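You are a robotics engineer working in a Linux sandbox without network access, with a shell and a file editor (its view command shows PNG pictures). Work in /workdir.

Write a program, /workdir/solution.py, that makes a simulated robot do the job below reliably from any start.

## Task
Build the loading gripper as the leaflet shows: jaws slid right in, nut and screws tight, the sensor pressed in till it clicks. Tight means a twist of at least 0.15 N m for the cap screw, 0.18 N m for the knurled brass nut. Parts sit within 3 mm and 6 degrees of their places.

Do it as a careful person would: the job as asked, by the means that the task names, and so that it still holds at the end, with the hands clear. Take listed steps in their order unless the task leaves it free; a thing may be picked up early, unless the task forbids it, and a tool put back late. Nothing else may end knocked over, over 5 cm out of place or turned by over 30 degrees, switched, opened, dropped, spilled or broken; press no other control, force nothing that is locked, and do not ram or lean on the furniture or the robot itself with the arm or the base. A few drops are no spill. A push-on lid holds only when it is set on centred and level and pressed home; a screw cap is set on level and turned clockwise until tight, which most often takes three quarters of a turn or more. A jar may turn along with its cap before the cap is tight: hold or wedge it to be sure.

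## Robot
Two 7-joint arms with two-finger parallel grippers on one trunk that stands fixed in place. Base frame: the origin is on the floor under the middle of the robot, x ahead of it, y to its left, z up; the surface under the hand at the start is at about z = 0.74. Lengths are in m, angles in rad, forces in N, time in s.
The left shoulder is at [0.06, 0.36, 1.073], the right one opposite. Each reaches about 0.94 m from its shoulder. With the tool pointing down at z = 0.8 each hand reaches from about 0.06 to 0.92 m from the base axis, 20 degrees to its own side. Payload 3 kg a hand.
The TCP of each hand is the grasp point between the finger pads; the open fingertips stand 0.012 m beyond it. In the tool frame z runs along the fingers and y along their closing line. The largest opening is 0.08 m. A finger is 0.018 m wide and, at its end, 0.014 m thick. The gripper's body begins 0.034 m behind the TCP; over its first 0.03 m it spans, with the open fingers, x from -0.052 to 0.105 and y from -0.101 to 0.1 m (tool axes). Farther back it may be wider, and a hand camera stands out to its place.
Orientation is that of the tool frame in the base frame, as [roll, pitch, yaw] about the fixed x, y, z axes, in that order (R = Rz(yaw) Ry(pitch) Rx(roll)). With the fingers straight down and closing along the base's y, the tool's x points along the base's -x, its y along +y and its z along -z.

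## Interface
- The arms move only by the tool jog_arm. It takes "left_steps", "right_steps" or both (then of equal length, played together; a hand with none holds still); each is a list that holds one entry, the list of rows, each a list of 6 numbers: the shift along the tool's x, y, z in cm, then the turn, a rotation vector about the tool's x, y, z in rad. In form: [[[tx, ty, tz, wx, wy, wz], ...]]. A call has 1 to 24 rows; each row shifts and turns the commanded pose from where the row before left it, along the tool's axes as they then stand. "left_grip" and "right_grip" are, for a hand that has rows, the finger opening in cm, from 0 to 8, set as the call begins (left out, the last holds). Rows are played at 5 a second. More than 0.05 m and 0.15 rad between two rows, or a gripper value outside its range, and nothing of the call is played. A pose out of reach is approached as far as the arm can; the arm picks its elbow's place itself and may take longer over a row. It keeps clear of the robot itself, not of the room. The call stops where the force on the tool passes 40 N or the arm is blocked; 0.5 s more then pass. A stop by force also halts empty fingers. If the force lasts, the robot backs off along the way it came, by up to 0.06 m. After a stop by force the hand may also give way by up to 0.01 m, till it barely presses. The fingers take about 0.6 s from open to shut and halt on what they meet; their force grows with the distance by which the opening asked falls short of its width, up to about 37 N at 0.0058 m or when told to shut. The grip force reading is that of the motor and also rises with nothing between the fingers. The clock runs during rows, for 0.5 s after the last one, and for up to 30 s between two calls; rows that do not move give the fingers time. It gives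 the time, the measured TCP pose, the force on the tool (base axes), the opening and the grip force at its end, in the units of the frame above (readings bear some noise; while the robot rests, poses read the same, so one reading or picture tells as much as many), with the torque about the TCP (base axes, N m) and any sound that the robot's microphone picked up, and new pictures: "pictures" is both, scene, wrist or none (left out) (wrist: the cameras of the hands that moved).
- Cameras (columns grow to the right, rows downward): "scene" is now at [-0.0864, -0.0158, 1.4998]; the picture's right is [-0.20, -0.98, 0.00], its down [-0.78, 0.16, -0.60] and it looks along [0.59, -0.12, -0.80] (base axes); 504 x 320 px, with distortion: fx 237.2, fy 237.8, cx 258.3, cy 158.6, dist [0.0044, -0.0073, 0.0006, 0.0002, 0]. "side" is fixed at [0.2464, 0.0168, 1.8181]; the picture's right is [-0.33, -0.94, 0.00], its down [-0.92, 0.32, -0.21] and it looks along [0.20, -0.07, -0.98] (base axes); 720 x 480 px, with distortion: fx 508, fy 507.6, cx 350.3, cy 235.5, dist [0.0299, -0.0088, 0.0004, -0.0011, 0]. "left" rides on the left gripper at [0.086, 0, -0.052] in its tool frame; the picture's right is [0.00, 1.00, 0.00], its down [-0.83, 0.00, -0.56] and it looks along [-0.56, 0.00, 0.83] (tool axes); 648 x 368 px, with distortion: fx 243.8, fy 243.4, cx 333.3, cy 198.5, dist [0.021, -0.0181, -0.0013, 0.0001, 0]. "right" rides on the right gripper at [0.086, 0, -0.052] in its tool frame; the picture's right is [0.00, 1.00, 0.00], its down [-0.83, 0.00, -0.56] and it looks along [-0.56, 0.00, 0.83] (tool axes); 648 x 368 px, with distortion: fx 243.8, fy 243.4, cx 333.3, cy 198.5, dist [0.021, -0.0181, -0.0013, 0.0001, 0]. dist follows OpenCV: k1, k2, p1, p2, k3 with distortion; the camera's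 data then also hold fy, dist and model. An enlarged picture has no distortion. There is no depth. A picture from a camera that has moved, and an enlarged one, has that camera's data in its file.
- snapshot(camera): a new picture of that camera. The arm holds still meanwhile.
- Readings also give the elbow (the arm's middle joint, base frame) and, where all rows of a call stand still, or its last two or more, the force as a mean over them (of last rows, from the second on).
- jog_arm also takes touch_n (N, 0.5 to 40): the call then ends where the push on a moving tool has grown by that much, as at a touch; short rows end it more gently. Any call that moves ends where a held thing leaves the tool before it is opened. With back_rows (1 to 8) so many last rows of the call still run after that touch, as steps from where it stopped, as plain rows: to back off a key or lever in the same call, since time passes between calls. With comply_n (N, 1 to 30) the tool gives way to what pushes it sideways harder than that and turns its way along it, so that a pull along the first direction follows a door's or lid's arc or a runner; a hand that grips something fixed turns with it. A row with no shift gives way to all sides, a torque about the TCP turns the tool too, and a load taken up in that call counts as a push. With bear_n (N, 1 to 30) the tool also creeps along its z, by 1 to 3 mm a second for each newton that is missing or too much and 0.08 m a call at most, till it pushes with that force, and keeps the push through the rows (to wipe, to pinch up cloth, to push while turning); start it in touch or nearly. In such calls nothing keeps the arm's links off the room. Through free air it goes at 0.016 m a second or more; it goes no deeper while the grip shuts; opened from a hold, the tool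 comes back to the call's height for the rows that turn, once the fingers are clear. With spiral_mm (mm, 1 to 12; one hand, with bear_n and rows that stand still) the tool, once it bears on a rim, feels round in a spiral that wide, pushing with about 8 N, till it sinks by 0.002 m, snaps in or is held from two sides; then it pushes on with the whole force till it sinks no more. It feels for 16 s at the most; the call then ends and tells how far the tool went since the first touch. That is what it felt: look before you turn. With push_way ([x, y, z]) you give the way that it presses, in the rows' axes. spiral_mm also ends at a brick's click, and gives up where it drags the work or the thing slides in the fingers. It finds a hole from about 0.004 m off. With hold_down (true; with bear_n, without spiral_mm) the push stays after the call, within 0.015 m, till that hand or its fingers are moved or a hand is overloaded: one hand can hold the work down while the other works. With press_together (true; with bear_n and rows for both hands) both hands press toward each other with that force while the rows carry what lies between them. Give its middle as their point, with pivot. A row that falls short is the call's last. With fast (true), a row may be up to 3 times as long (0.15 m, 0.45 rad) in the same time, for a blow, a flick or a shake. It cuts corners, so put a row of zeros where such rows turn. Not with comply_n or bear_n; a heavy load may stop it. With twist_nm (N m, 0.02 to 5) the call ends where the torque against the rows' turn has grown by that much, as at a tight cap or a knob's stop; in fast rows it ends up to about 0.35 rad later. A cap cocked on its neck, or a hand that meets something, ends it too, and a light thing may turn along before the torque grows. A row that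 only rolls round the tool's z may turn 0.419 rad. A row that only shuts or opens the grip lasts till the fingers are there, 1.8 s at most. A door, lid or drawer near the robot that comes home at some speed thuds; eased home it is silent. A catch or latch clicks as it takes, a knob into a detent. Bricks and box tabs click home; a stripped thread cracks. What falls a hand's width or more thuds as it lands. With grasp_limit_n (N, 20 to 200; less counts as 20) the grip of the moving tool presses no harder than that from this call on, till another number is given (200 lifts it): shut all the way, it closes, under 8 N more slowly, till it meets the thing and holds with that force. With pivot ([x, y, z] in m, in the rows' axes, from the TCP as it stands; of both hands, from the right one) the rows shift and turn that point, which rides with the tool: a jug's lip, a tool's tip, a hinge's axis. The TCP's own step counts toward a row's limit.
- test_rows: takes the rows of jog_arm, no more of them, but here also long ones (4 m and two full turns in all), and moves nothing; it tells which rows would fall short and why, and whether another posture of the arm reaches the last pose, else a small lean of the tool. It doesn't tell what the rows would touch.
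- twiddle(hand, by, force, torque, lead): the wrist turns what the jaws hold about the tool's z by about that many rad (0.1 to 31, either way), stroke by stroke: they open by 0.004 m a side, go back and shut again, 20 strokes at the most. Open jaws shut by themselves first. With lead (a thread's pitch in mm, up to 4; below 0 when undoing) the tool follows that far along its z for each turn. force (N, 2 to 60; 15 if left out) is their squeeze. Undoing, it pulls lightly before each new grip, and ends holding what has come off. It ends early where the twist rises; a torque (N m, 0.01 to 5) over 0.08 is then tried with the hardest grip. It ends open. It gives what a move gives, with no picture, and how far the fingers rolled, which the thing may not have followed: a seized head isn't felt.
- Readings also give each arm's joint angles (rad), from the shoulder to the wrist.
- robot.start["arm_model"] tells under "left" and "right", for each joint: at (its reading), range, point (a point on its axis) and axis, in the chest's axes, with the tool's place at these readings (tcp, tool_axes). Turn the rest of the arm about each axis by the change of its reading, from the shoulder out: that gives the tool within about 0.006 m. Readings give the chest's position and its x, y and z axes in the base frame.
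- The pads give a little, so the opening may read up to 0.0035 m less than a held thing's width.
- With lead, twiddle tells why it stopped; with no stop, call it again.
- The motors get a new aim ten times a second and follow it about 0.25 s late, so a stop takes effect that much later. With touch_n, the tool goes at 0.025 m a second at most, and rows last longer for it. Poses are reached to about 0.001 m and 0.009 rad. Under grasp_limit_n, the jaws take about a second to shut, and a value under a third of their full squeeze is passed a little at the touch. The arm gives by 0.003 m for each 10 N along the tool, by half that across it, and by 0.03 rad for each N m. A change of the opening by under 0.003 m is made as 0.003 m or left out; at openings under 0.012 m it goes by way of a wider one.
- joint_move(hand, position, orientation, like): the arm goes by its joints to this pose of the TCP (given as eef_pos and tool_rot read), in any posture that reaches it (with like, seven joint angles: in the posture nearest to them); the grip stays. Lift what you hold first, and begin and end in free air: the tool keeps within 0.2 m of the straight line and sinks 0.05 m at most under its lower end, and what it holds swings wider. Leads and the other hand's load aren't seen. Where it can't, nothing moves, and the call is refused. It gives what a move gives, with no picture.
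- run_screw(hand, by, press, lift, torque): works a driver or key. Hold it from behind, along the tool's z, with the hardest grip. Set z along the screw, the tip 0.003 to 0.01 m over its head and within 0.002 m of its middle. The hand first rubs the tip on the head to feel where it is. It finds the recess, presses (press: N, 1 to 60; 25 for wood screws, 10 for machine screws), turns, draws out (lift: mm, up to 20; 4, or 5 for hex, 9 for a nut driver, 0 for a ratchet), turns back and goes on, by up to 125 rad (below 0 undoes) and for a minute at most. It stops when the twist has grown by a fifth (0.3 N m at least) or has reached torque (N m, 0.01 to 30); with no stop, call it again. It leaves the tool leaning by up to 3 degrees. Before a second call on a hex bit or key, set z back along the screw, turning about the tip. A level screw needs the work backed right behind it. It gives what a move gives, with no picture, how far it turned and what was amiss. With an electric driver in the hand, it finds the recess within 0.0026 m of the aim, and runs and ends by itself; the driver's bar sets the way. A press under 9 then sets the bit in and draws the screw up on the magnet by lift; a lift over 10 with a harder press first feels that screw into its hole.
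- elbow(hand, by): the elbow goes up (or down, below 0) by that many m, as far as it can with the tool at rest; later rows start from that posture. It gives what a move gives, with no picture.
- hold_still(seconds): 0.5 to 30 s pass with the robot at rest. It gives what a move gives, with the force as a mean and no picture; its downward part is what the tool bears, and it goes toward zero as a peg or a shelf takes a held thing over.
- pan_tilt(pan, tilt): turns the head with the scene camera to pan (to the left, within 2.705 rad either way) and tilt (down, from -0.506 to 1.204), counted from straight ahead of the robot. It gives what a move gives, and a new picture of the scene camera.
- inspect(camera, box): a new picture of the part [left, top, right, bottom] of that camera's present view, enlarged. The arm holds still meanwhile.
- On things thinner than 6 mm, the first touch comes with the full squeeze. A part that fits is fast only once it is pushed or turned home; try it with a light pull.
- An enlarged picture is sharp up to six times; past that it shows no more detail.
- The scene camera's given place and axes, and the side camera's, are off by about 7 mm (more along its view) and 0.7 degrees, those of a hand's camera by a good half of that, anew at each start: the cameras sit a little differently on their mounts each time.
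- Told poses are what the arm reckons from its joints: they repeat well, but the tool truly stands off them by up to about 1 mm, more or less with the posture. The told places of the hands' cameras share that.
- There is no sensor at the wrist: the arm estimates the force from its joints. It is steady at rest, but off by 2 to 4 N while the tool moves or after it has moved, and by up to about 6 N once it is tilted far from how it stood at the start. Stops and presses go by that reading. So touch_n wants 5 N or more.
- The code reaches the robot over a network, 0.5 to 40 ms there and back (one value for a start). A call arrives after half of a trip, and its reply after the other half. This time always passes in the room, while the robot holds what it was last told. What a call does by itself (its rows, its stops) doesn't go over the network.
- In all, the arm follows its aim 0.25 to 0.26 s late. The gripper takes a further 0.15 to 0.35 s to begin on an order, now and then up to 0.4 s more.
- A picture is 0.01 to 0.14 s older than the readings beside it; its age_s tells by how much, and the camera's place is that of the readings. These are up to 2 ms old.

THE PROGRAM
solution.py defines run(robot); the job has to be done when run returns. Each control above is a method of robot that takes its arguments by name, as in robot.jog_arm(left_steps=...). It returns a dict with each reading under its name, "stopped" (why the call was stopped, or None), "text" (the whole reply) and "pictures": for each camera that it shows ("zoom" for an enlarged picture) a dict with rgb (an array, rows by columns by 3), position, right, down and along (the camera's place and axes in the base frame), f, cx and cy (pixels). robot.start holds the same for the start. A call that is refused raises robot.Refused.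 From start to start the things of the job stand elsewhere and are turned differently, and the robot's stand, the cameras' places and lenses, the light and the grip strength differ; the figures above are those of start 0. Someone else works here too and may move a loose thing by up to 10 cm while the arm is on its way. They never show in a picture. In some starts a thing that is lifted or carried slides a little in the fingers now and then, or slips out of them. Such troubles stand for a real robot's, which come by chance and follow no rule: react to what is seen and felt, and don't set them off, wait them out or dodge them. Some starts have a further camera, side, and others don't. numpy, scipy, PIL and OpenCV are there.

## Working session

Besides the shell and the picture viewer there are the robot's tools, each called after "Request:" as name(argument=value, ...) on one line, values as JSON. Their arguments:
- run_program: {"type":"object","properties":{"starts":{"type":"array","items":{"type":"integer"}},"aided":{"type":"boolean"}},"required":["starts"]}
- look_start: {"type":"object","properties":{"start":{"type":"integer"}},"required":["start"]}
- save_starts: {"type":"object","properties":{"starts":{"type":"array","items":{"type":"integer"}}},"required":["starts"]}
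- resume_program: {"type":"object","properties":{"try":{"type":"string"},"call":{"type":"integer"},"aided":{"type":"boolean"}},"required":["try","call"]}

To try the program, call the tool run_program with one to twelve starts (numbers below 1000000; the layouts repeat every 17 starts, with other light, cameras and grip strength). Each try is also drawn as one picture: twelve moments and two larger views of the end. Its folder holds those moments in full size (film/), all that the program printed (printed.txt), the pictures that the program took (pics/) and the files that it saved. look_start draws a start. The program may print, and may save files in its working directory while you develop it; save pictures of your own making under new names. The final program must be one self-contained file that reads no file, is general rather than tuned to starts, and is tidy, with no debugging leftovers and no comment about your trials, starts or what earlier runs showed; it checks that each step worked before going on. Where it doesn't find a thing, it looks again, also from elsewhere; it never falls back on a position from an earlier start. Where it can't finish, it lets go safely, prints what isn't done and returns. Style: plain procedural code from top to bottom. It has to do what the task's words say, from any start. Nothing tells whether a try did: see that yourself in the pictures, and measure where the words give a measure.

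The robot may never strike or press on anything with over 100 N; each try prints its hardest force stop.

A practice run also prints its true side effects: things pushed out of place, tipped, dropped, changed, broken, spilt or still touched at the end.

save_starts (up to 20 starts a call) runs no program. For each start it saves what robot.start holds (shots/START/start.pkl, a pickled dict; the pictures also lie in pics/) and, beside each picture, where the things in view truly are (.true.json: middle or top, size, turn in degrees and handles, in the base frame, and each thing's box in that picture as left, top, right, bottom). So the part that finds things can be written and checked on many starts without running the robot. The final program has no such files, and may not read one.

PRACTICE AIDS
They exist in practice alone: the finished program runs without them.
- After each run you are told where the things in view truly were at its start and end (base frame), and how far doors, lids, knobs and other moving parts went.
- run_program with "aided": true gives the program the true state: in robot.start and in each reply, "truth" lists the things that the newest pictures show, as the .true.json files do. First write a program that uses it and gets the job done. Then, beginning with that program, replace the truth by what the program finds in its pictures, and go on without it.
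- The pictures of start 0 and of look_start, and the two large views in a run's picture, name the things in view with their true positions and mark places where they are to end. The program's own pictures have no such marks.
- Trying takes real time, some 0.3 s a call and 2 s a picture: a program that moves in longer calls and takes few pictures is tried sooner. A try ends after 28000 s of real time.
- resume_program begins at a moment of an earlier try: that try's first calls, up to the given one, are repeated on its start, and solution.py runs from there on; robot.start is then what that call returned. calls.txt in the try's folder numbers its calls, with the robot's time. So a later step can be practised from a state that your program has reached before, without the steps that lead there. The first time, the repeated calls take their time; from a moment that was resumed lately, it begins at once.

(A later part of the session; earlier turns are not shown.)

```bash
cd /workdir; cat src/30_fit.py src/35_find.py
```

```text
# ---------------------------------------------------------------- fitting a shape to a picture

def project(view, points):
    local = apply(inv(view['camera']), points)
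    return local[..., :2] / np.maximum(local[..., 2:], 1e-3) * view['f'] + view['centre']


def sight(view, pixels, height):
    """Where the rays through these pixels meet the level plane at this height."""
    pixels = np.asarray(pixels, float)
    rays = np.concatenate([(pixels - view['centre']) / view['f'], np.ones(pixels.shape[:-1] + (1,))], -1)
    rays = rays @ view['camera'][:3, :3].T
    eye = view['camera'][:3, 3]
    return eye + rays * (height - eye[2]) / np.minimum(rays[..., 2:], -1e-3)


def hidden(points, eye, shape, grow):
    """Which points the shape, grown by that much, hides from the eye (all in the shape's axes)."""
    out = np.zeros(len(points), bool)
    rays = eye - points
    aside = np.linalg.norm(np.cross(shape['middle'] - points, unit(rays)), axis=1)
    near = np.flatnonzero(aside < shape['radius'] + abs(grow))
    for solid in shape['solids'] if len(near) else ():
        normals, offsets = solid['planes'][:, :3], solid['planes'][:, 3] - grow
        outside = points[near] @ normals.T + offsets
        slope = rays[near] @ normals.T
        cross = -outside / np.where(np.abs(slope) < 1e-12, 1e-12, slope)
        enter = np.where(slope < 0, cross, 0).max(1)
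        leave = np.where(slope >= 0, cross, 1).min(1)
        out[near[np.maximum(enter, 0) < np.minimum(leave, 1)]] = True
    return out


def seen_edges(view, shape, pose, others=(), thin=None):
    """Points and tangents, in the shape's axes, of the edges and outlines that this view shows."""
    eye = apply(inv(pose), view['camera'][:3, 3])
    edges = [shape['edges']]
    x, y, z, r, out, up = shape['rounds'].T
    cosine = (r - up * (eye[2] - z) / out) / (np.hypot(eye[0] - x, eye[1] - y) + 1e-9)
    for side in (-1, 1):
        a = np.arctan2(eye[1] - y, eye[0] - x) + side * np.arccos(np.clip(cosine, -1, 1))
        rows = np.c_[x + r * np.cos(a), y + r * np.sin(a), z, -up * np.cos(a), -up * np.sin(a), out]
        edges.append(rows[np.abs(cosine) < 0.97])
    edges = np.vstack(edges)
    edges = edges[::max(1, len(edges) // (2 * thin))] if thin else edges
    world = apply(pose, edges[:, :3])
    pixels = project(view, world)
    keep = (pixels > 4).all(1) & (pixels < np.array(view['rgb'].shape[1::-1]) - 5).all(1)
    keep &= np.abs(np.sum(unit(eye - edges[:, :3]) * edges[:, 3:], axis=1)) < 0.97
    keep[keep] = ~hidden(edges[keep, :3], eye, shape, -0.12 * MM)
    for other, at in others:
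        back = inv(at)
        keep[keep] = ~hidden(apply(back, world[keep]), apply(back, view['camera'][:3, 3]), other, 0.4 * MM)
    return edges[keep, :3], edges[keep, 3:]


def find_edges(view, pose, points, tangents, reach):
    """For each edge point its pixel, its normal, and the offsets and strengths of the picture's edges near it."""
    pixels = project(view, apply(pose, points))
    along = unit(project(view, apply(pose, points + 1e-4 * tangents)) - pixels)
    normals = along[:, ::-1] * [1, -1]
    steps = np.arange(-int(reach) - 2, int(reach) + 3)
    profile = 0
    for side in (-1.5, 0, 1.5):
        at = ((pixels + side * along)[:, None] + steps[:, None] * normals[:, None]).astype(np.float32)
        profile = profile + cv2.remap(view['smooth'], at, None, cv2.INTER_LINEAR, borderMode=cv2.BORDER_REPLICATE) / 3
    slope = np.linalg.norm(profile[:, 2:] - profile[:, :-2], axis=2) / 2
    left, middle, right = slope[:, :-2], slope[:, 1:-1], slope[:, 2:]
    peaks = np.where((middle > left) & (middle >= right) & (middle > view['noise']), middle, 0)
    offsets = steps[2:-2] + 0.5 * (left - right) / np.minimum(left - 2 * middle + right, -1e-6)
    best = np.argsort(-peaks, axis=1)[:, :4]
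    return pixels, normals, np.take_along_axis(offsets, best, 1), np.take_along_axis(peaks, best, 1) / view['noise']


def choose_edges(misses, strengths, spread):
    """Picks a picture edge for each point: its miss in pixels and a weight."""
    weights = np.minimum(strengths / 4, 1) * (1 + 0.15 * np.log(np.maximum(strengths, 1)))
    weights = weights * np.exp(-0.5 * np.minimum((misses / spread) ** 2, 60))
    pick = weights.argmax(1)[:, None]
    return np.take_along_axis(misses, pick, 1)[:, 0], np.take_along_axis(weights, pick, 1)[:, 0]


def fit_pose(view, shape, pose, sigmas, others=(), reach=3 * MM, axes=None):
    """Moves the pose till the shape's edges lie on the picture's.

    sigmas say how far it may shift and turn along the given axes (its own if left out).
    Returns the pose and the share of the shape's edges that were found."""
    axes = squared(pose if axes is None else axes)
    held, change, sigmas = squared(inv(axes) @ pose), np.zeros(6), np.array(sigmas, float)
    scale = view['f'] / np.linalg.norm(view['camera'][:3, 3] - apply(pose, shape['middle']))
    width, share = max(reach * scale, 3.0), 0.0
    while True:
        points, tangents = seen_edges(view, shape, pose, others)
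        if len(points) < 12:
            return pose, 0.0
        pixels, normals, offsets, strengths = find_edges(view, pose, points, tangents, width)
        last = width <= 3.0
        for spread in (1.3, 1.0, 1.0) if last else np.geomspace(width / 1.5, max(width / 4, 1.3), 4):
            now = np.sum((project(view, apply(pose, points)) - pixels) * normals, axis=1)
            misses, weights = choose_edges(offsets - now[:, None], strengths, spread)
            slopes = np.array([np.sum((project(view, apply(axes @ nudge(change + d) @ held, points)) - pixels) * normals,
                                      axis=1) - now for d in np.eye(6) * 1e-5]).T / 1e-5 * sigmas
            trust = weights / (4 * spread ** 2)
            change += sigmas * np.linalg.solve(slopes.T @ (slopes * trust[:, None]) + np.eye(6),
                                               slopes.T @ (misses * trust) - change / sigmas)
            pose = axes @ nudge(change) @ held
            share = np.mean((np.abs(misses) < 1.5) & (weights > 0.1))
        if last:
            return pose, share
        width = max(width / 2.2, 3.0)


def make_view(picture):
    camera = np.eye(4)
    camera[:3] = np.c_[picture['right'], picture['down'], picture['along'], picture['position']]
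    smooth = cv2.GaussianBlur(np.float32(255 * (picture['rgb'] / 255) ** 0.8), (0, 0), 0.8)
    grain = np.median(np.linalg.norm(smooth[:, 2:] - smooth[:, :-2], axis=2)) / 2
    return {'rgb': picture['rgb'], 'smooth': smooth, 'noise': max(1.0, 1.6 * grain),
            'camera': squared(camera), 'f': picture['f'], 'centre': np.array([picture['cx'], picture['cy']])}


# ---------------------------------------------------------------- finding things in a picture

# Hue (degrees) and strength of each colour, counted from the table's wood, and its lightness.
COLOURS = {'table': (0, 360, 0, 0.07, -1.0, 9), 'red': (-18, 60, 0.25, 9, -9, 9), 'orange': (-55, -25, 0.38, 9, -9, 9),
           'bronze': (-170, -30, 0.14, 9, -9, 9), 'brass': (-170, -62, 0.12, 9, -9, 9), 'wood': (-55, 30, 0.06, 0.35, -9, 9),
           'green': (165, 205, 0.3, 9, -9, 9), 'blue': (105, 145, 0.62, 9, -9, 9), 'slate': (105, 140, 0.34, 0.62, -9, 9),
           'steel': (100, 140, 0.13, 0.38, -0.9, 9), 'paper': (95, 145, 0.12, 0.36, -0.1, 9), 'black': (0, 360, 0, 0.45, -9, -0.75)}
WARMTHS = np.arange(0.24, 0.8, 0.02)
# For each kind of thing: how many there are, the colour that gives it away, and the turn that leaves it the same.
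KINDS = {'chuck': (1, 'slate', 120), 'rack': (1, 'wood', 360), 'key': (1, 'orange', 180), 'finger': (3, 'red', 360), 'buffer': (1, 'blue', 0),
         'sensor': (1, 'green', 0), 'ring': (1, 'bronze', 0), 'nut': (1, 'bronze', 0), 'star': (1, 'steel', 120),
         'jaw': (3, 'steel', 360), 'screw': (3, 'black', 0)}
# The faces on which each kind can lie, as directions in its own axes; the usual one comes first.
FACES = {'chuck': [-Z], 'rack': [-Z], 'key': [-Z], 'finger': [-Z, Y, -Y, -X, (0.7, 0, 0.71)], 'buffer': [-Z, X], 'ring': [-Z, X],
         'nut': [-Z, X], 'star': [-Z, Z], 'jaw': [-Z, (0, 1, 0.18), (0, -1, 0.18), X, (-0.15, 0, 1)],
         'sensor': [(1, 0, 0.086), (1, 0, -0.178), Z], 'screw': [(1, 0, -0.166), Z]}


def resting(kind, face):
    """The thing's pose when it lies on that face with its middle over the origin."""
    face, shape = unit(np.array(face, float)), SHAPES[kind]
    axis = np.cross(face, -Z)
    pose = turn((unit(axis) if axis.any() else X) * np.arccos(-face[2]))
    middle = apply(pose, shape['middle'])
    return shift(-middle[0], -middle[1], -apply(pose, shape['corners'])[:, 2].min()) @ pose


def colour_masks(view):
    """Which pixels have each of the colours, taking the warmest broad tone in the picture for the table's."""
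    if 'masks' not in view:
        logs = np.log(cv2.GaussianBlur(np.float32(view['rgb']), (0, 0), 0.9) + 6)
        tones = np.dstack([logs[..., 0] - logs[..., 1], logs[..., 2] - logs[..., 1], logs[..., 1]])
        bare = tones[~silhouette(view, solids_of(state['things'])) & (tones[..., 2] > 3.8)][::7]
        warmth = bare[:, 0] - bare[:, 1]
        counts = np.array([np.sum(np.abs(warmth - w) < 0.04) for w in WARMTHS])
        broad = (counts > 0.012 * logs[..., 0].size) & (counts >= np.maximum(np.roll(counts, 1), np.roll(counts, -1)))
        if broad.any():
            state['wood'][view['hand']] = np.median(bare[np.abs(warmth - WARMTHS[broad][-1]) < 0.06], 0)
        red, blue, light = np.float32(tones - state['wood'].get(view['hand'], [0.17, -0.26, 4.8])).transpose(2, 0, 1)
        strength, hue = cv2.cartToPolar(red.copy(), blue.copy(), angleInDegrees=True)
        view['masks'] = {name: ((hue - h0) % 360 <= h1 - h0) & (s0 <= strength) & (strength < s1) & (l0 < light) & (light < l1)
                         for name, (h0, h1, s0, s1, l0, l1) in COLOURS.items()}
    return view['masks']


def solids_of(things):
    return [(SHAPES[thing['kind']], thing['pose']) for thing in things]


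def scale_at(view, point):
    """Pixels to a metre."""
    return view['f'] / np.linalg.norm(view['camera'][:3, 3] - point)


def look_up(image, pixels, outside=0):
    u, v = np.moveaxis(np.rint(pixels).astype(int), -1, 0)
    inside = (u >= 0) & (v >= 0) & (u < image.shape[1]) & (v < image.shape[0])
    return np.where(inside, image[np.where(inside, v, 0), np.where(inside, u, 0)], outside)


def silhouette(view, things, grow=0.0):
    mask = np.zeros(view['rgb'].shape[:2], np.uint8)
    for shape, pose in things:
        for solid in shape['solids']:
            outline = cv2.convexHull(np.int32(np.clip(project(view, apply(pose, solid['points'])), -9000, 9000)))
            cv2.fillConvexPoly(mask, outline, 1)
            cv2.polylines(mask, [outline], True, 1, 1 + int(2 * grow * scale_at(view, pose[:3, 3])))
    return mask > 0


def colour_share(view, shape, pose, also=(), moves=np.zeros((1, 3))):
    """The share of the shape that has its right colours, for each of these shifts."""
    masks, total = colour_masks(view), 0
    for colour, points in shape['filling'].items():
        pixels = project(view, apply(pose, points) + moves[:, None])
        total = total + np.any([look_up(masks[name], pixels) for name in (colour, *also)], axis=0).sum(1)
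    return total / sum(len(points) for points in shape['filling'].values())


def edge_share(view, shape, pose, others=(), slack=0.25 * MM):
    """How well the picture's edges lie on the shape's, from 0 to 1."""
    points, tangents = seen_edges(view, shape, pose, others)
    if len(points) < 12:
        return 0.0
    spread = max(0.9, slack * scale_at(view, pose[:3, 3]))
    offsets, strengths = find_edges(view, pose, points, tangents, 2 * spread + 1)[2:]
    return np.mean((np.minimum(strengths / 3, 1) * np.exp(-0.5 * (offsets / spread) ** 2)).max(1))


def shown_share(view, shape, pose, others=()):
    """The share of the shape that is in the picture and not behind or inside the others."""
    points = apply(pose, np.vstack(list(shape['filling'].values())))
    pixels = project(view, points)
    shown = (pixels > 3).all(1) & (pixels < np.array(view['rgb'].shape[1::-1]) - 4).all(1)
    for other, at in others:
        shown[shown] = ~hidden(apply(inv(at), points[shown]), apply(inv(at), view['camera'][:3, 3]), other, 0.5 * MM)
    return shown.mean()


def likeness(view, shape, pose, others=()):
    """How well the shape at that pose accounts for the picture, from 0 to 1."""
    masks, shown = colour_masks(view), shown_share(view, shape, pose, others)
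    rim = silhouette(view, [(shape, pose)], 4 * MM) & ~silhouette(view, [(shape, pose), *others], 2 * MM)
    spill = np.sum(masks[next(iter(shape['filling']))] & rim) / max(rim.sum(), 1)
    colours = min(1, colour_share(view, shape, pose)[0] / 0.7 / max(shown, 0.5))
    return edge_share(view, shape, pose, others) * np.sqrt(colours) * np.clip(1.15 - spill, 0, 1) * min(1, 0.1 + shown)


def overlap(a, b):
    """The share of thing a that lies inside thing b."""
    points = apply(inv(b['pose']) @ a['pose'], np.vstack(list(SHAPES[a['kind']]['filling'].values())))
    return np.mean(np.any([(points @ solid['planes'][:, :3].T + solid['planes'][:, 3]).max(1) < 1 * MM
                           for solid in SHAPES[b['kind']]['solids']], axis=0))


def middle_of(thing):
    return apply(thing['pose'], SHAPES[thing['kind']]['middle'])


def edge_maps(view, blur):
    """The strength of the picture's edges across each of eight directions, spread by that many pixels."""
    blur = int(round(blur))
    if ('edges', blur) not in view:
        dx, dy = (cv2.Sobel(view['smooth'], cv2.CV_32F, *order) / 8 for order in ((1, 0), (0, 1)))
        xx, xy, yy = (dx * dx).sum(2), (dx * dy).sum(2), (dy * dy).sum(2)
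        strength = np.clip(np.sqrt(xx + yy) / view['noise'] / 6 - 0.2, 0, 1)
        double = np.arctan2(2 * xy, xx - yy)
        maps = [strength * np.maximum(np.cos(double - k * np.pi / 4), 0) ** 2 for k in range(8)]
        view['edges', blur] = np.stack([cv2.blur(cv2.dilate(np.float32(m), np.ones((blur, blur))), (3, 3)) for m in maps])
    return view['edges', blur]


def scan(view, shape, pose, reach, plane=(X, Y), others=(), coloured=True):
    """Slides the shape in a plane, up to reach (m), over the picture's edges. Returns the best score and pose."""
    step = max(1.5 * MM if coloured else 0.7 * MM, reach / 14)
    line = np.arange(-int(reach / step), int(reach / step) + 1) * step
    moves = np.stack(np.meshgrid(line, line), -1).reshape(-1, 2) @ np.array(plane)
    colours = colour_share(view, shape, pose, moves=moves) if coloured else np.zeros(len(moves))
    moves, colours = moves[colours >= 0.5 * colours.max()], colours[colours >= 0.5 * colours.max()]
    points, tangents = seen_edges(view, shape, pose, others, thin=100)
    if len(points) < 12:
        return 0.0, pose
    along = project(view, apply(pose, points + 1e-4 * tangents)) - project(view, apply(pose, points))
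    ways = np.rint(np.arctan2(-along[:, 0], along[:, 1]) * 8 / np.pi).astype(int) % 8
    maps = edge_maps(view, max(step * scale_at(view, apply(pose, shape['middle'])), 2))
    pixels = np.rint(project(view, apply(pose, points) + moves[:, None])).astype(int)
    u, v = np.moveaxis(np.clip(pixels, 0, [maps.shape[2] - 1, maps.shape[1] - 1]), -1, 0)
    scores = maps[ways, v, u].mean(1) + 0.4 * colours
    return scores.max(), shift(*moves[scores.argmax()]) @ pose


def best_of(tried, count):
    """The poses of the best few of these (score, pose) pairs that differ from each other."""
    picked, top = [], max(score for score, _ in tried)
    for score, pose in sorted(tried, key=lambda pair: -pair[0]):
        if len(picked) < count and score > 0.8 * top and all(np.linalg.norm(gap(pose, p) * [100, 100, 100, 1, 1, 1]) > 0.4 for p in picked):
            picked.append(pose)
    return picked


def unspun(kind, pose, like):
    """The pose of a round thing, turned about its axis to be nearest the other."""
    twist = inv(pose) @ like
    return pose if KINDS.get(kind, (0, 0, 1))[2] else pose @ turn(Z * np.arctan2(twist[1, 0] - twist[0, 1], twist[0, 0] + twist[1, 1]))


def settle(view, shape, pose, others=(), reach=3 * MM):
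    """Fits a thing that lies on a level face."""
    axes = shift(*apply(pose, shape['middle']))
    return fit_pose(view, shape, pose, [8 * MM, 8 * MM, 0.4 * MM, 0.003, 0.003, 0.3], others, reach, axes)[0]


def match(view, kind, pixel, faces, others=(), ground=None):
    """The pose of a thing of this kind that best explains the picture round that pixel, and its likeness."""
    shape, tried = SHAPES[kind], []
    ground = state['table'] if ground is None else ground
    for face in faces:
        rest = resting(kind, face)
        point = sight(view, pixel, ground + apply(rest, shape['filling'].get(KINDS[kind][1], shape['corners']))[:, 2].mean())
        period = KINDS[kind][2] if abs(rest[2, 2]) > 0.999 else 360
        for yaw in np.arange(0, max(period, 1), min(15, 0.4 / shape['radius'])):
            pose = shift(point[0], point[1], ground) @ turn(Z * yaw * DEG) @ rest
            tried.append(scan(view, shape, pose, 0.8 * shape['radius']))
    poses = [settle(view, shape, settle(view, shape, pose, others, 4 * MM), others, 2 * MM) for pose in best_of(tried, 4)]
    return max(((likeness(view, shape, pose, others), pose) for pose in poses), key=lambda pair: pair[0], default=(0.0, None))


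def spots(view, colour, radius, known):
    """Middles of the patches of that colour that lie on the table and aren't known things, the thickest first."""
    masks = colour_masks(view)
    ground = masks['table'] | masks['wood']
    scale = scale_at(view, sight(view, np.array(ground.shape[::-1]) / 2, state['table']))
    broad = cv2.distanceTransform(np.uint8(~ground), cv2.DIST_L2, 3) > (radius + 25 * MM) * scale
    clear = cv2.distanceTransform(np.uint8(~broad), cv2.DIST_L2, 3) > (radius + 27 * MM) * scale
    mask = np.uint8(masks[colour] & clear & ~silhouette(view, known, 3 * MM))
    depth = cv2.distanceTransform(cv2.morphologyEx(mask, cv2.MORPH_CLOSE, np.ones((3, 3))), cv2.DIST_L2, 3)
    ring = np.c_[np.cos(np.arange(24) * np.pi / 12), np.sin(np.arange(24) * np.pi / 12)]
    for _ in range(40):
        thickness, pixel = cv2.minMaxLoc(depth)[1::2]
        scale = scale_at(view, sight(view, pixel, state['table']))
        if thickness < max(1.4, 0.07 * radius * scale):
            return
        around = np.concatenate([pixel + ring * (radius + more) * scale for more in (6 * MM, 14 * MM)])
        if look_up(ground, around, 0.4).mean() > 0.3 and not silhouette(view, known, 2 * MM)[pixel[::-1]]:
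            yield np.array(pixel, float)
        cv2.circle(depth, pixel, int(max(0.9 * radius * scale, 2 * thickness)), 0, -1)


def search(view, kinds, known, any_face=False):
    """The things of these kinds that the picture shows, apart from the known ones."""
    found, known = [], list(known)
    for colour in dict.fromkeys(KINDS[kind][1] for kind in KINDS if kind in kinds):
        rivals = [kind for kind in KINDS if KINDS[kind][1] == colour]
        for pixel in spots(view, colour, max(SHAPES[kind]['radius'] for kind in rivals), known):
            tries = [(*match(view, kind, pixel, FACES[kind][:None if any_face else 1], known), kind) for kind in rivals]
            score, pose, kind = max(tries, key=lambda one: one[0])
            if score > 0.45:
                found.append({'kind': kind, 'pose': pose, 'score': score, 'at': 'table'})
                known.append((SHAPES[kind], pose))
    return found


def rack_seats(kind, rack):
    """The poses of a screw or the sensor standing in the rack."""
    holes, depth = {'screw': (SCREW_HOLES, 17), 'sensor': ((SENSOR_HOLE,), 20)}[kind]
    return [rack @ shift(x * MM, 0, (RACK_TOP - depth) * MM) for x in holes]


def search_rack(view, rack, known):
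    """The screws and the sensor that stand in the rack."""
    found = []
    for kind in ('screw', 'sensor'):
        shape = SHAPES[kind]
        for seat in rack_seats(kind, rack):
            pose = fit_pose(view, shape, seat, [0.5 * MM] * 3 + [0.01, 0.01, 0.001], known, 1.5 * MM)[0]
            masks, top = colour_masks(view), project(view, apply(pose, shape['corners'][shape['corners'][:, 2] > 0.02]))
            top = (4 * top + top.mean(0)) / 5
            score = edge_share(view, shape, pose, known) * (1 - look_up(masks['wood'] | masks['table'], top, 1).mean()) ** 0.5
            if score > 0.4:
                found.append({'kind': kind, 'pose': pose, 'score': score + 0.15, 'at': 'rack'})
    return found


def find_holder(views, chuck):
    """The pose of the sensor's socket, which stands on the plate beside the body."""
    def score(pose):
        return sum(edge_share(view, SHAPES[kind], pose, [(SHAPES['chuck'], chuck)], 2.5 * MM)
                   + colour_share(view, SHAPES[kind], pose, ('slate', 'black', 'steel'))[0]
                   for view in views for kind in ('holder', 'plate'))
    foot = shift(*chuck[:2, 3], chuck[2, 3] - CHUCK_FLOOR)
    return max((foot @ turn(Z * yaw * DEG) @ shift(HOLDER_OUT) for yaw in range(0, 360, 2)), key=score)


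def find_leaflet(views, chuck):
    """The pose of the leaflet, which stands somewhere behind the body."""
    across = np.linspace(-0.2, 0.2, 9)
    card = np.array([(0.5 * z, y, z) for y in across for z in (0.005, 0.02, 0.1)])
    beside = np.array([(-0.012, y, 0) for y in across] + [(0.5 * z, y, z) for y in (-0.223, 0.223) for z in (0.005, 0.04, 0.08)])
    best = (0, None)
    places = np.stack(np.meshgrid(np.arange(0.09, 0.4, 0.008), np.arange(-0.3, 0.3, 0.012), [0]), -1).reshape(-1, 1, 3)
    places = places + [chuck[0, 3], chuck[1, 3], state['table']]
    for yaw in np.arange(-30, 31, 3) * DEG:
        score = 0
        for view in views:
            on, off = (project(view, apply(turn(Z * yaw), points) + places) for points in (card, beside))
            masks = colour_masks(view)
            score = score + (look_up(masks['paper'], on).mean(1) - look_up(masks['table'], on).mean(1)
                             + look_up(masks['table'], off).mean(1) - look_up(masks['paper'], off).mean(1)) \
                * np.minimum(1, 3 * look_up(masks['paper'], on).mean(1))
        best = max(best, (score.max(), shift(*places[score.argmax(), 0]) @ turn(Z * yaw)), key=lambda pair: pair[0])
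    return best[1]
```

```bash
cd /workdir; cat src/40_arm.py src/45_room.py src/50_look.py
```

```text
# ---------------------------------------------------------------- the arms

HANDS = ('left', 'right')
SIDE = {'left': 1, 'right': -1}
DOWN = np.diag([-1.0, 1.0, -1.0, 1.0])
STILL = [0.0] * 6
state = {}


class Trouble(Exception):
    """A step went wrong in a way that another go may mend."""


def call(name, **arguments):
    reply = getattr(state['robot'], name)(**arguments)
    if 'left_eef_pos' in reply:
        state['now'] = reply
    state['at rest'] = name in ('inspect', 'hold_still')
    return reply


def reading(hand, name):
    return np.array(state['now'][f'{hand}_{name}'])


def tool(hand):
    pose = shift(*reading(hand, 'eef_pos'))
    pose[:3, :3] = Rotation.from_euler('xyz', reading(hand, 'tool_rot')).as_matrix()
    return pose


def chain(hand, joints):
    """Tool poses, joint axes and joint places for rows of joint angles."""
    model = state['start']['arm_model'][hand]
    frame = np.tile(np.array(state['start']['chest axes']).T, (len(joints), 1, 1))
    origin = np.tile(state['start']['chest position'], (len(joints), 1))
    axes, places = [], []
    for axis, point, angle in zip(unit(np.array(model['axis'])), np.array(model['point']), (joints - model['at']).T):
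        axes.append(frame @ axis)
        places.append(frame @ point + origin)
        skew = np.cross(np.eye(3), axis)
        frame = frame @ (np.eye(3) + np.sin(angle)[:, None, None] * skew + (1 - np.cos(angle))[:, None, None] * (skew @ skew))
        origin = places[-1] - frame @ point
    poses = np.tile(np.eye(4), (len(joints), 1, 1))
    poses[:, :3, :3] = frame @ np.array(model['tool_axes']).T
    poses[:, :3, 3] = frame @ model['tcp'] + origin
    return poses, np.stack(axes, 1), np.stack(places, 1)


def joint_range(hand):
    low, high = np.array(state['start']['arm_model'][hand]['range']).T
    low[3] = 0.62  # short of the stretched elbow
    return low, high


def postures(hand, poses, seeds=None, rounds=36):
    """Elbow-up joint angles for the poses, and how far each stays from the joints' ends (below 0: out of reach)."""
    low, high = joint_range(hand)
    if seeds is None:
        shoulder = chain(hand, np.zeros((1, 7)))[2][0, 0]
        wrist = poses[:, :3, 3] - 0.2 * poses[:, :3, 2] - shoulder
        bearing = np.arctan2(wrist[:, 1], wrist[:, 0])
        upright = Rotation.from_rotvec(unit(np.cross(poses[:, :3, 2], -Z))
                                       * np.arccos(np.clip(-poses[:, 2, 2], -1, 1))[:, None]).apply(poses[:, :3, 1])
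        roll = SIDE[hand] * (np.arctan2(-upright[:, 0], upright[:, 1]) - bearing)
        seeds = np.tile([0, 0.3, 0, 1.9, 0, 0.95, 0], (len(poses), 1))
        seeds[:, 0] = -SIDE[hand] * bearing
        seeds[:, 6] = wrap(roll - (low[6] + high[6]) / 2) + (low[6] + high[6]) / 2
    joints = np.clip(seeds, low, high)
    for i in range(rounds):
        now, axes, places = chain(hand, joints)
        spin = Rotation.from_matrix(poses[:, :3, :3] @ now[:, :3, :3].transpose(0, 2, 1)).as_rotvec()
        miss = np.c_[poses[:, :3, 3] - now[:, :3, 3], 0.3 * spin]
        slopes = np.concatenate([np.cross(axes, now[:, None, :3, 3] - places), 0.3 * axes], 2)
        inverse = slopes @ np.linalg.inv(slopes.transpose(0, 2, 1) @ slopes + 1e-4 * np.eye(6))
        wish = np.maximum(low + 0.5 - joints, 0) - np.maximum(joints - high + 0.5, 0) - joints * [0, 0, 0.2, 0, 0.04, 0, 0]
        wish = wish[..., None] * (i < rounds - 7)
        step = (inverse @ (miss[..., None] - slopes.transpose(0, 2, 1) @ wish) + wish)[..., 0]
        joints = np.clip(joints + step / np.maximum(1, np.abs(step).max(1, keepdims=True) / 0.35), low, high)
    margin = np.minimum(joints - low, high - joints).min(1)
    return joints, np.where(np.linalg.norm(miss, axis=1) < 1 * MM, margin, -1.0)


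def jog(hand, rows, opening=None, **options):
    """Plays rows of (shift in m, turn in rad) until one is stopped, and keeps track of the commanded pose."""
    if opening is not None:
        options[f'{hand}_grip'] = float(np.clip(opening * 100, 0, 8))
    pivot = shift(*options.get('pivot', (0, 0, 0)))
    for row in rows:
        state['aim'][hand] = state['aim'][hand] @ pivot @ nudge(row) @ inv(pivot)
    rows = (np.array(rows, float) * [100, 100, 100, 1, 1, 1]).tolist()
    for i in range(0, len(rows), 24):
        reply = call('jog_arm', **{f'{hand}_steps': [rows[i:i + 24]]}, **options)
        cut = reply['stopped'] or 'out of reach' in reply['text']
        if cut or 'bear_n' in options or 'comply_n' in options:
            state['aim'][hand] = tool(hand)
        if cut:
            break
    return reply


def rows_to(start, target, speed):
    """Rows along a straight line at about this speed (m/s)."""
    six = gap(start, target)
    n = max(1, int(np.ceil(max(np.linalg.norm(six[:3]) / min(speed / 5, 0.048), np.linalg.norm(six[3:]) / 0.14))))
    return [np.r_[turn(-six[3:] * i / n)[:3, :3] @ six[:3], six[3:]] / n for i in range(n)]


def move(hand, target, speed=0.15, **options):
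    return jog(hand, rows_to(state['aim'][hand], target, speed), **options)


def raised(pose, height):
    return shift(z=height) @ pose


def joint_move(hand, pose, joints):
    angles = Rotation.from_matrix(pose[:3, :3]).as_euler('xyz')
    try:
        reply = call('joint_move', hand=hand, position=pose[:3, 3].tolist(), orientation=angles.tolist(), like=joints.tolist())
    except state['robot'].Refused as refusal:
        raise Trouble(f'a move was refused: {refusal}')
    state['aim'][hand] = pose
    if np.linalg.norm(gap(tool(hand), pose)[:3]) > 10 * MM:
        state['aim'][hand] = tool(hand)
        raise Trouble(f'a move fell short: {reply["stopped"]}')


# ---------------------------------------------------------------- the hand cameras

def hand_camera(hand, pose=None):
    """The unenlarged view from this tool pose, without a picture."""
    picture = state['start']['pictures'][hand]
    return {'camera': (tool(hand) if pose is None else pose) @ state['mount'][hand], 'f': picture['f'],
            'centre': np.array([picture['cx'], picture['cy']]), 'size': np.array(picture['rgb'].shape[1::-1])}


def photograph(hand, box):
    if not state['at rest']:
        call('hold_still', seconds=0.5)  # pictures are older than the readings, so the arm has to have settled
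    picture = call('inspect', camera=hand, box=[int(round(edge)) for edge in box])['pictures']['zoom']
    view = make_view(picture)
    view.update(hand=hand, tool=tool(hand), opening=float(reading(hand, 'width')), camera=tool(hand) @ state['mount'][hand])
    return view


def zoom_on(hand, points, margin):
    """An enlarged picture that holds these points with a margin (m) round them."""
    whole = hand_camera(hand)
    pixels = project(whole, points)
    pad = margin * whole['f'] / np.linalg.norm(np.mean(points, 0) - whole['camera'][:3, 3])
    low = np.clip(pixels.min(0) - pad, 0, whole['size'])
    high = np.clip(pixels.max(0) + pad, 0, whole['size'])
    half = whole['size'] / 2 * np.clip(((high - low) / whole['size']).max(), 1 / 6, 1)
    middle = np.clip((low + high) / 2, half, whole['size'] - half)
    return photograph(hand, np.r_[middle - half, middle + half])


def begin(robot):
    state.update(robot=robot, start=robot.start, now=robot.start, table=0.74, things=[], mount={}, aim={}, held={}, wood={})
    for hand in HANDS:
        state['aim'][hand] = tool(hand)
        state['mount'][hand] = inv(tool(hand)) @ make_view(robot.start['pictures'][hand])['camera']


# ---------------------------------------------------------------- keeping clear of things
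# The room is a relief in cells of 1 mm, widened by each of the margins; the hand is a cloud of points.

MARGINS = (1, 3, 6, 14)
RELIEF_CORNER, RELIEF_SIZE = np.array([0.0, -0.9]), (1400, 1800)
HAND_BOXES = [((-22, 22), (-104, 104), (-66, -32)), ((-30, 30), (-104, 104), (-102, -66)), ((-55, -28), (-18, 18), (-84, -44)),
              ((68, 109), (-17, 17), (-84, -46)), ((30, 80), (-17, 17), (-96, -66)), ((-44, 44), (-44, 44), (-200, -102)),
              ((-25, 25), (44, 92), (-152, -108))]


def finger_boxes(inner, outer):
    """The space that the fingers take between two openings (m), in mm."""
    near, far = inner / 2 / MM, outer / 2 / MM
    return [box for side in (-1, 1) for box in (((-9, 9), sorted((side * near, side * (far + 14.5))), (-6, 12)),
                                                ((-11, 11), sorted((side * (near + 6), side * (far + 27))), (-34, -6)))]


def box_points(boxes, step):
    clouds = []
    for box in boxes:
        grid = np.stack(np.meshgrid(*(np.linspace(a, b, int((b - a) / step) + 2) for a, b in box)), -1).reshape(-1, 3)
        clouds.append(grid[(np.isclose(grid, np.min(box, 1)) | np.isclose(grid, np.max(box, 1))).any(1)] * MM)
    return np.vstack(clouds)


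PALM_POINTS = np.vstack([box_points(HAND_BOXES[:5], 10), box_points(HAND_BOXES[5:], 22)])


def hand_solid(view):
    """The hand as a thing that hides others in its own camera's picture."""
    shape = new_shape()
    for box in finger_boxes(view['opening'], view['opening'] + 2 * MM) + HAND_BOXES[:1]:
        add_box(shape, *box, 'black')
    return finish(shape), view['tool']


def relief_patch(thing):
    """The thing's corner cell and its heights over the table in tenths of a mm."""
    if thing.get('patch', (None,))[0] is not thing['pose']:
        shape, pose = SHAPES[thing['kind']], thing['pose']
        spread = (apply(pose, shape['corners'])[:, :2] - RELIEF_CORNER) / MM
        low, high = np.maximum(spread.min(0).astype(int), 0), np.minimum(spread.max(0).astype(int) + 2, RELIEF_SIZE)
        cells = np.stack(np.meshgrid(*map(np.arange, low, high), indexing='ij'), -1) * MM + RELIEF_CORNER - pose[:2, 3]
        heights = np.zeros(cells.shape[:2])
        for solid in shape['solids']:
            normals = solid['planes'][:, :3] @ pose[:3, :3].T
            rise = np.where(np.abs(normals[:, 2]) < 1e-6, 1e-6, normals[:, 2])
            levels = -(cells @ normals[:, :2].T + solid['planes'][:, 3]) / rise
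            top, bottom = levels[..., rise > 0].min(-1), levels[..., rise < 0].max(-1)
            heights = np.maximum(heights, np.where(top >= bottom, top + pose[2, 3] - state['table'], 0))
        thing['patch'] = (pose, low, np.uint16(heights / MM * 10))
    return thing['patch'][1:]


def relief(without=None):
    heights = np.zeros(RELIEF_SIZE, np.uint16)
    for thing in state['things']:
        if thing is not without and thing['at'] != 'hand':
            (i, j), patch = relief_patch(thing)
            window = heights[i:i + patch.shape[0], j:j + patch.shape[1]]
            np.maximum(window, patch, out=window)
    return [cv2.dilate(heights, cv2.getStructuringElement(cv2.MORPH_ELLIPSE, (2 * m + 1, 2 * m + 1))) for m in MARGINS]


def headroom(reliefs, points):
    """How far the lowest of each row of points stays over each of the reliefs."""
    i, j = np.moveaxis(np.clip(np.rint((points[..., :2] - RELIEF_CORNER) / MM).astype(int), 0, np.array(RELIEF_SIZE) - 1), -1, 0)
    return np.stack([(points[..., 2] - state['table'] - heights[i, j] * (MM / 10)).min(-1) for heights in reliefs], -1)


def carried(poses, points):
    return points @ poses[:, :3, :3].transpose(0, 2, 1) + poses[:, None, :3, 3]


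def arm_points(hand, joints):
    """Points round the wrist and under the forearm."""
    places = chain(hand, joints)[2]
    balls = np.stack([places[:, 6], places[:, 5], (2 * places[:, 5] + places[:, 3]) / 3], 1)
    around = 0.07 * unit(np.array([(x, y, z) for x in (-1, 0, 1) for y in (-1, 0, 1) for z in (-1, 0)], float))
    return (balls[:, :, None] + around).reshape(len(joints), -1, 3)


def clear_between(hand, start, end, reliefs):
    """Whether hand, arm and load keep well clear on the way from one posture to another."""
    joints = np.linspace(start, end, 3 + int(np.abs(end - start).max() / 0.04))
    cloud = [PALM_POINTS, box_points(finger_boxes(0, 0.08), 10)]
    if hand in state['held']:
        thing, hold = state['held'][hand]
        cloud.append(apply(hold, SHAPES[thing['kind']]['corners']))
    points = np.concatenate([carried(chain(hand, joints)[0], np.vstack(cloud)), arm_points(hand, joints)], 1)
    room = headroom(reliefs[-1:], points)[:, 0]
    return room.min() >= min(20 * MM, room[0] - 2 * MM, room[-1] - 2 * MM) and room[len(room) // 2] > 8 * MM


def parking(hand):
    return shift(0.36, 0.47 * SIDE[hand], state['table'] + 0.34) @ DOWN


def travel(hand, pose, joints=None):
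    """Takes the hand to a pose in free air, over whatever is in the way. The other hand makes room."""
    other = HANDS[hand == 'left']
    if not np.allclose(pose, parking(hand)) and np.linalg.norm(gap(tool(other), parking(other))[:3]) > 0.05:
        travel(other, parking(other))
    joints, margin = postures(hand, pose[None], None if joints is None else joints[None])
    if margin[0] < 0:
        raise Trouble(f'the {hand} hand cannot reach there')
    reliefs, here, now = relief(), tool(hand), reading(hand, 'joint angles')
    routes = [[]]
    for height, back in ((0.21, 0), (0.28, 0), (0.35, 0), (0.35, 0.12)):
        first, last = (shift(-back, 0, max(0, state['table'] + height - end[2, 3])) @ end for end in (here, pose))
        routes += [[(first, now)], [(last, joints[0])], [(first, now), (last, joints[0])]]
    for route in sorted(routes, key=len):
        stops = [(stop, *postures(hand, stop[None], seed[None])) for stop, seed in route] + [(pose, joints, margin)]
        path = [now] + [angles[0] for _, angles, _ in stops]
        if all(m[0] >= 0 for _, _, m in stops) and all(clear_between(hand, a, b, reliefs) for a, b in zip(path, path[1:])):
            for stop, angles, _ in stops:
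                joint_move(hand, stop, angles[0])
            return
    raise Trouble(f'the {hand} hand has no clear way there')


# ---------------------------------------------------------------- looking round

WIDE = (130, 35, 535, 265)
SURVEY = [('left', 0.66, 0.25, 12), ('left', 0.47, 0.25, 22), ('right', 0.47, -0.25, 22), ('right', 0.66, -0.25, 12),
          ('right', 0.6, 0.0, 18)]
SECOND_SURVEY = [('left', 0.42, 0.05, 24), ('left', 0.7, 0.1, 25), ('left', 0.56, 0.42, 22), ('right', 0.72, -0.1, 25),
                 ('right', 0.56, -0.42, 22), ('right', 0.38, -0.15, 20)]


def things_of(*kinds, at=None):
    return [thing for thing in state['things'] if thing['kind'] in kinds and at in (None, thing['at'])]


def pose_of(kind):
    return things_of(kind)[0]['pose']


def forget(thing):
    state['things'] = [other for other in state['things'] if other is not thing]


def screens(view, *without):
    """All that may hide something in this picture, but for the given things."""
    if 'fingers' not in view:
        view['fingers'] = hand_solid(view)
    return [view['fingers']] + [(SHAPES[thing['kind']], where(thing, view)) for thing in state['things']
                                if not any(thing is one for one in without)]


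def where(thing, view):
    """The thing's pose; if the picture's hand holds it, as it was when the picture was taken."""
    held = state['held'].get(view['hand'])
    return view['tool'] @ held[1] if held and held[0] is thing else thing['pose']


def overview(stations):
    views = []
    for hand, x, y, pitch in stations:
        travel(hand, shift(x, y, state['table'] + 0.37) @ turn(Y * pitch * DEG) @ DOWN)
        views.append(photograph(hand, WIDE))
    return views


def calibrate(hand, chuck):
    """Looks at the body from several sides and finds from that how the camera sits on the hand."""
    shape, views = SHAPES['chuck'], []
    facing = np.arctan2(chuck['pose'][1, 3] - 0.36 * SIDE[hand], chuck['pose'][0, 3])
    for yaw, tilt, back, up in ((-75, 0, 0, 0.14), (20, 30, 0.04, 0.2), (30, 0, 0, 0.12), (115, 0, 0, 0.14), (160, -18, 0.05, 0.15)):
        pose = shift(*chuck['pose'][:3, 3]) @ turn(Z * facing) @ shift(-back, 0, up) @ turn(-Z * SIDE[hand] * yaw * DEG) \
            @ turn(Y * tilt * DEG) @ DOWN
        if postures(hand, pose[None])[1][0] > 0.05:
            travel(hand, pose)
            view = zoom_on(hand, apply(chuck['pose'], shape['corners'][shape['corners'][:, 2] >= 0]), 2 * MM)
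            others = screens(view, chuck)
            seen = fit_pose(view, shape, chuck['pose'], [6 * MM] * 3 + [0.015] * 3, others, 9 * MM)[0]
            seen, share = fit_pose(view, shape, seen, [3 * MM] * 3 + [0.01] * 3, others, 2 * MM)
            if share > 0.4:
                views.append((view, inv(view['camera']) @ seen @ shift(z=15 * MM)))
    if len(views) < 3:
        raise Trouble(f'the {hand} hand sees too little of the body')
    mount, body = state['mount'][hand], placed(chuck['pose'], [*chuck['pose'][:2, 3], state['table'] + CHUCK_FLOOR])

    def misses(x):
        return np.concatenate([gap(body @ nudge(x[:6]) @ shift(z=15 * MM), view['tool'] @ mount @ nudge(x[6:]) @ seen)
                               / ([0.2 * MM] * 3 + [0.002] * 3) for view, seen in views]
                              + [x / [20 * MM, 20 * MM, 0.7 * MM, 0.004, 0.004, 0.05, 4 * MM, 4 * MM, 4 * MM, 0.01, 0.01, 0.01]])
    x = least_squares(misses, np.zeros(12), loss='soft_l1', x_scale=1e-3).x
    note('calibrate', hand, x / MM, misses(x)[:-12].reshape(-1, 6).std(0), len(views))
    state['mount'][hand], chuck['pose'] = mount @ nudge(x[6:]), body @ nudge(x[:6])
    return [view for view, _ in views]


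def adopt(finds):
    """Takes the best of these finds for things, as long as their kind is short of its number."""
    for find in sorted(finds, key=lambda find: -find['score']):
        near = np.linalg.norm((middle_of(find) - pose_of('chuck')[:3, 3])[:2]) < 0.6
        apart = all(overlap(find, thing) < 0.15 or (find['at'], thing['kind']) == ('rack', 'rack')
                    for thing in state['things'] if thing['at'] != 'hand')
        if near and apart and len(things_of(find['kind'])) < KINDS[find['kind']][0]:
            state['things'].append(find)
            note('found', find['kind'], middle_of(find), round(heading(find['pose']) / DEG), round(find['score'], 2))


def missing():
    return [kind for kind in KINDS if len(things_of(kind)) < KINDS[kind][0]]


def take_stock(views, any_face=False):
    """Finds the things that are missing, the bigger and plainer kinds first."""
    for kinds in (['rack', 'key', 'finger'], ['buffer', 'ring', 'nut', 'star'], ['sensor', 'jaw'], ['screw']):
        kinds, finds = [kind for kind in kinds if kind in missing()], []
        for view in views if kinds else ():
            finds += [find for find in search(view, kinds, screens(view), any_face) if find['kind'] in kinds]
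            for rack in things_of('rack') if {'sensor', 'screw'} & set(kinds) else ():
                finds += [find for find in search_rack(view, rack['pose'], screens(view)) if find['kind'] in kinds]
        adopt(finds)


def survey():
    """Finds the body, calibrates the cameras on it, and finds everything else."""
    views, finds = [], []
    for stations in (SURVEY, SECOND_SURVEY):
        if not finds:
            views += overview(stations)
            finds = [find for view in views for find in search(view, ['chuck'], [])]
    if not finds:
        raise Trouble('the body is nowhere to be seen')
    chuck = dict(max(finds, key=lambda find: find['score']), at='fixed')
    leaflet = {'kind': 'leaflet', 'pose': find_leaflet(views, chuck['pose']), 'at': 'fixed'}
    state['things'] = [chuck, leaflet]
    close = calibrate('right', chuck) + calibrate('left', chuck)
    for view in views + close:
        view['camera'] = view['tool'] @ state['mount'][view['hand']]
    holder = find_holder(views[-1:] + close, chuck['pose'])
    state['things'] += [{'kind': kind, 'pose': holder, 'at': 'fixed'} for kind in ('holder', 'plate')]
    keep('survey', (views, close))
    take_stock(views)
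    if missing():
        take_stock(views + overview(SECOND_SURVEY), any_face=True)
```

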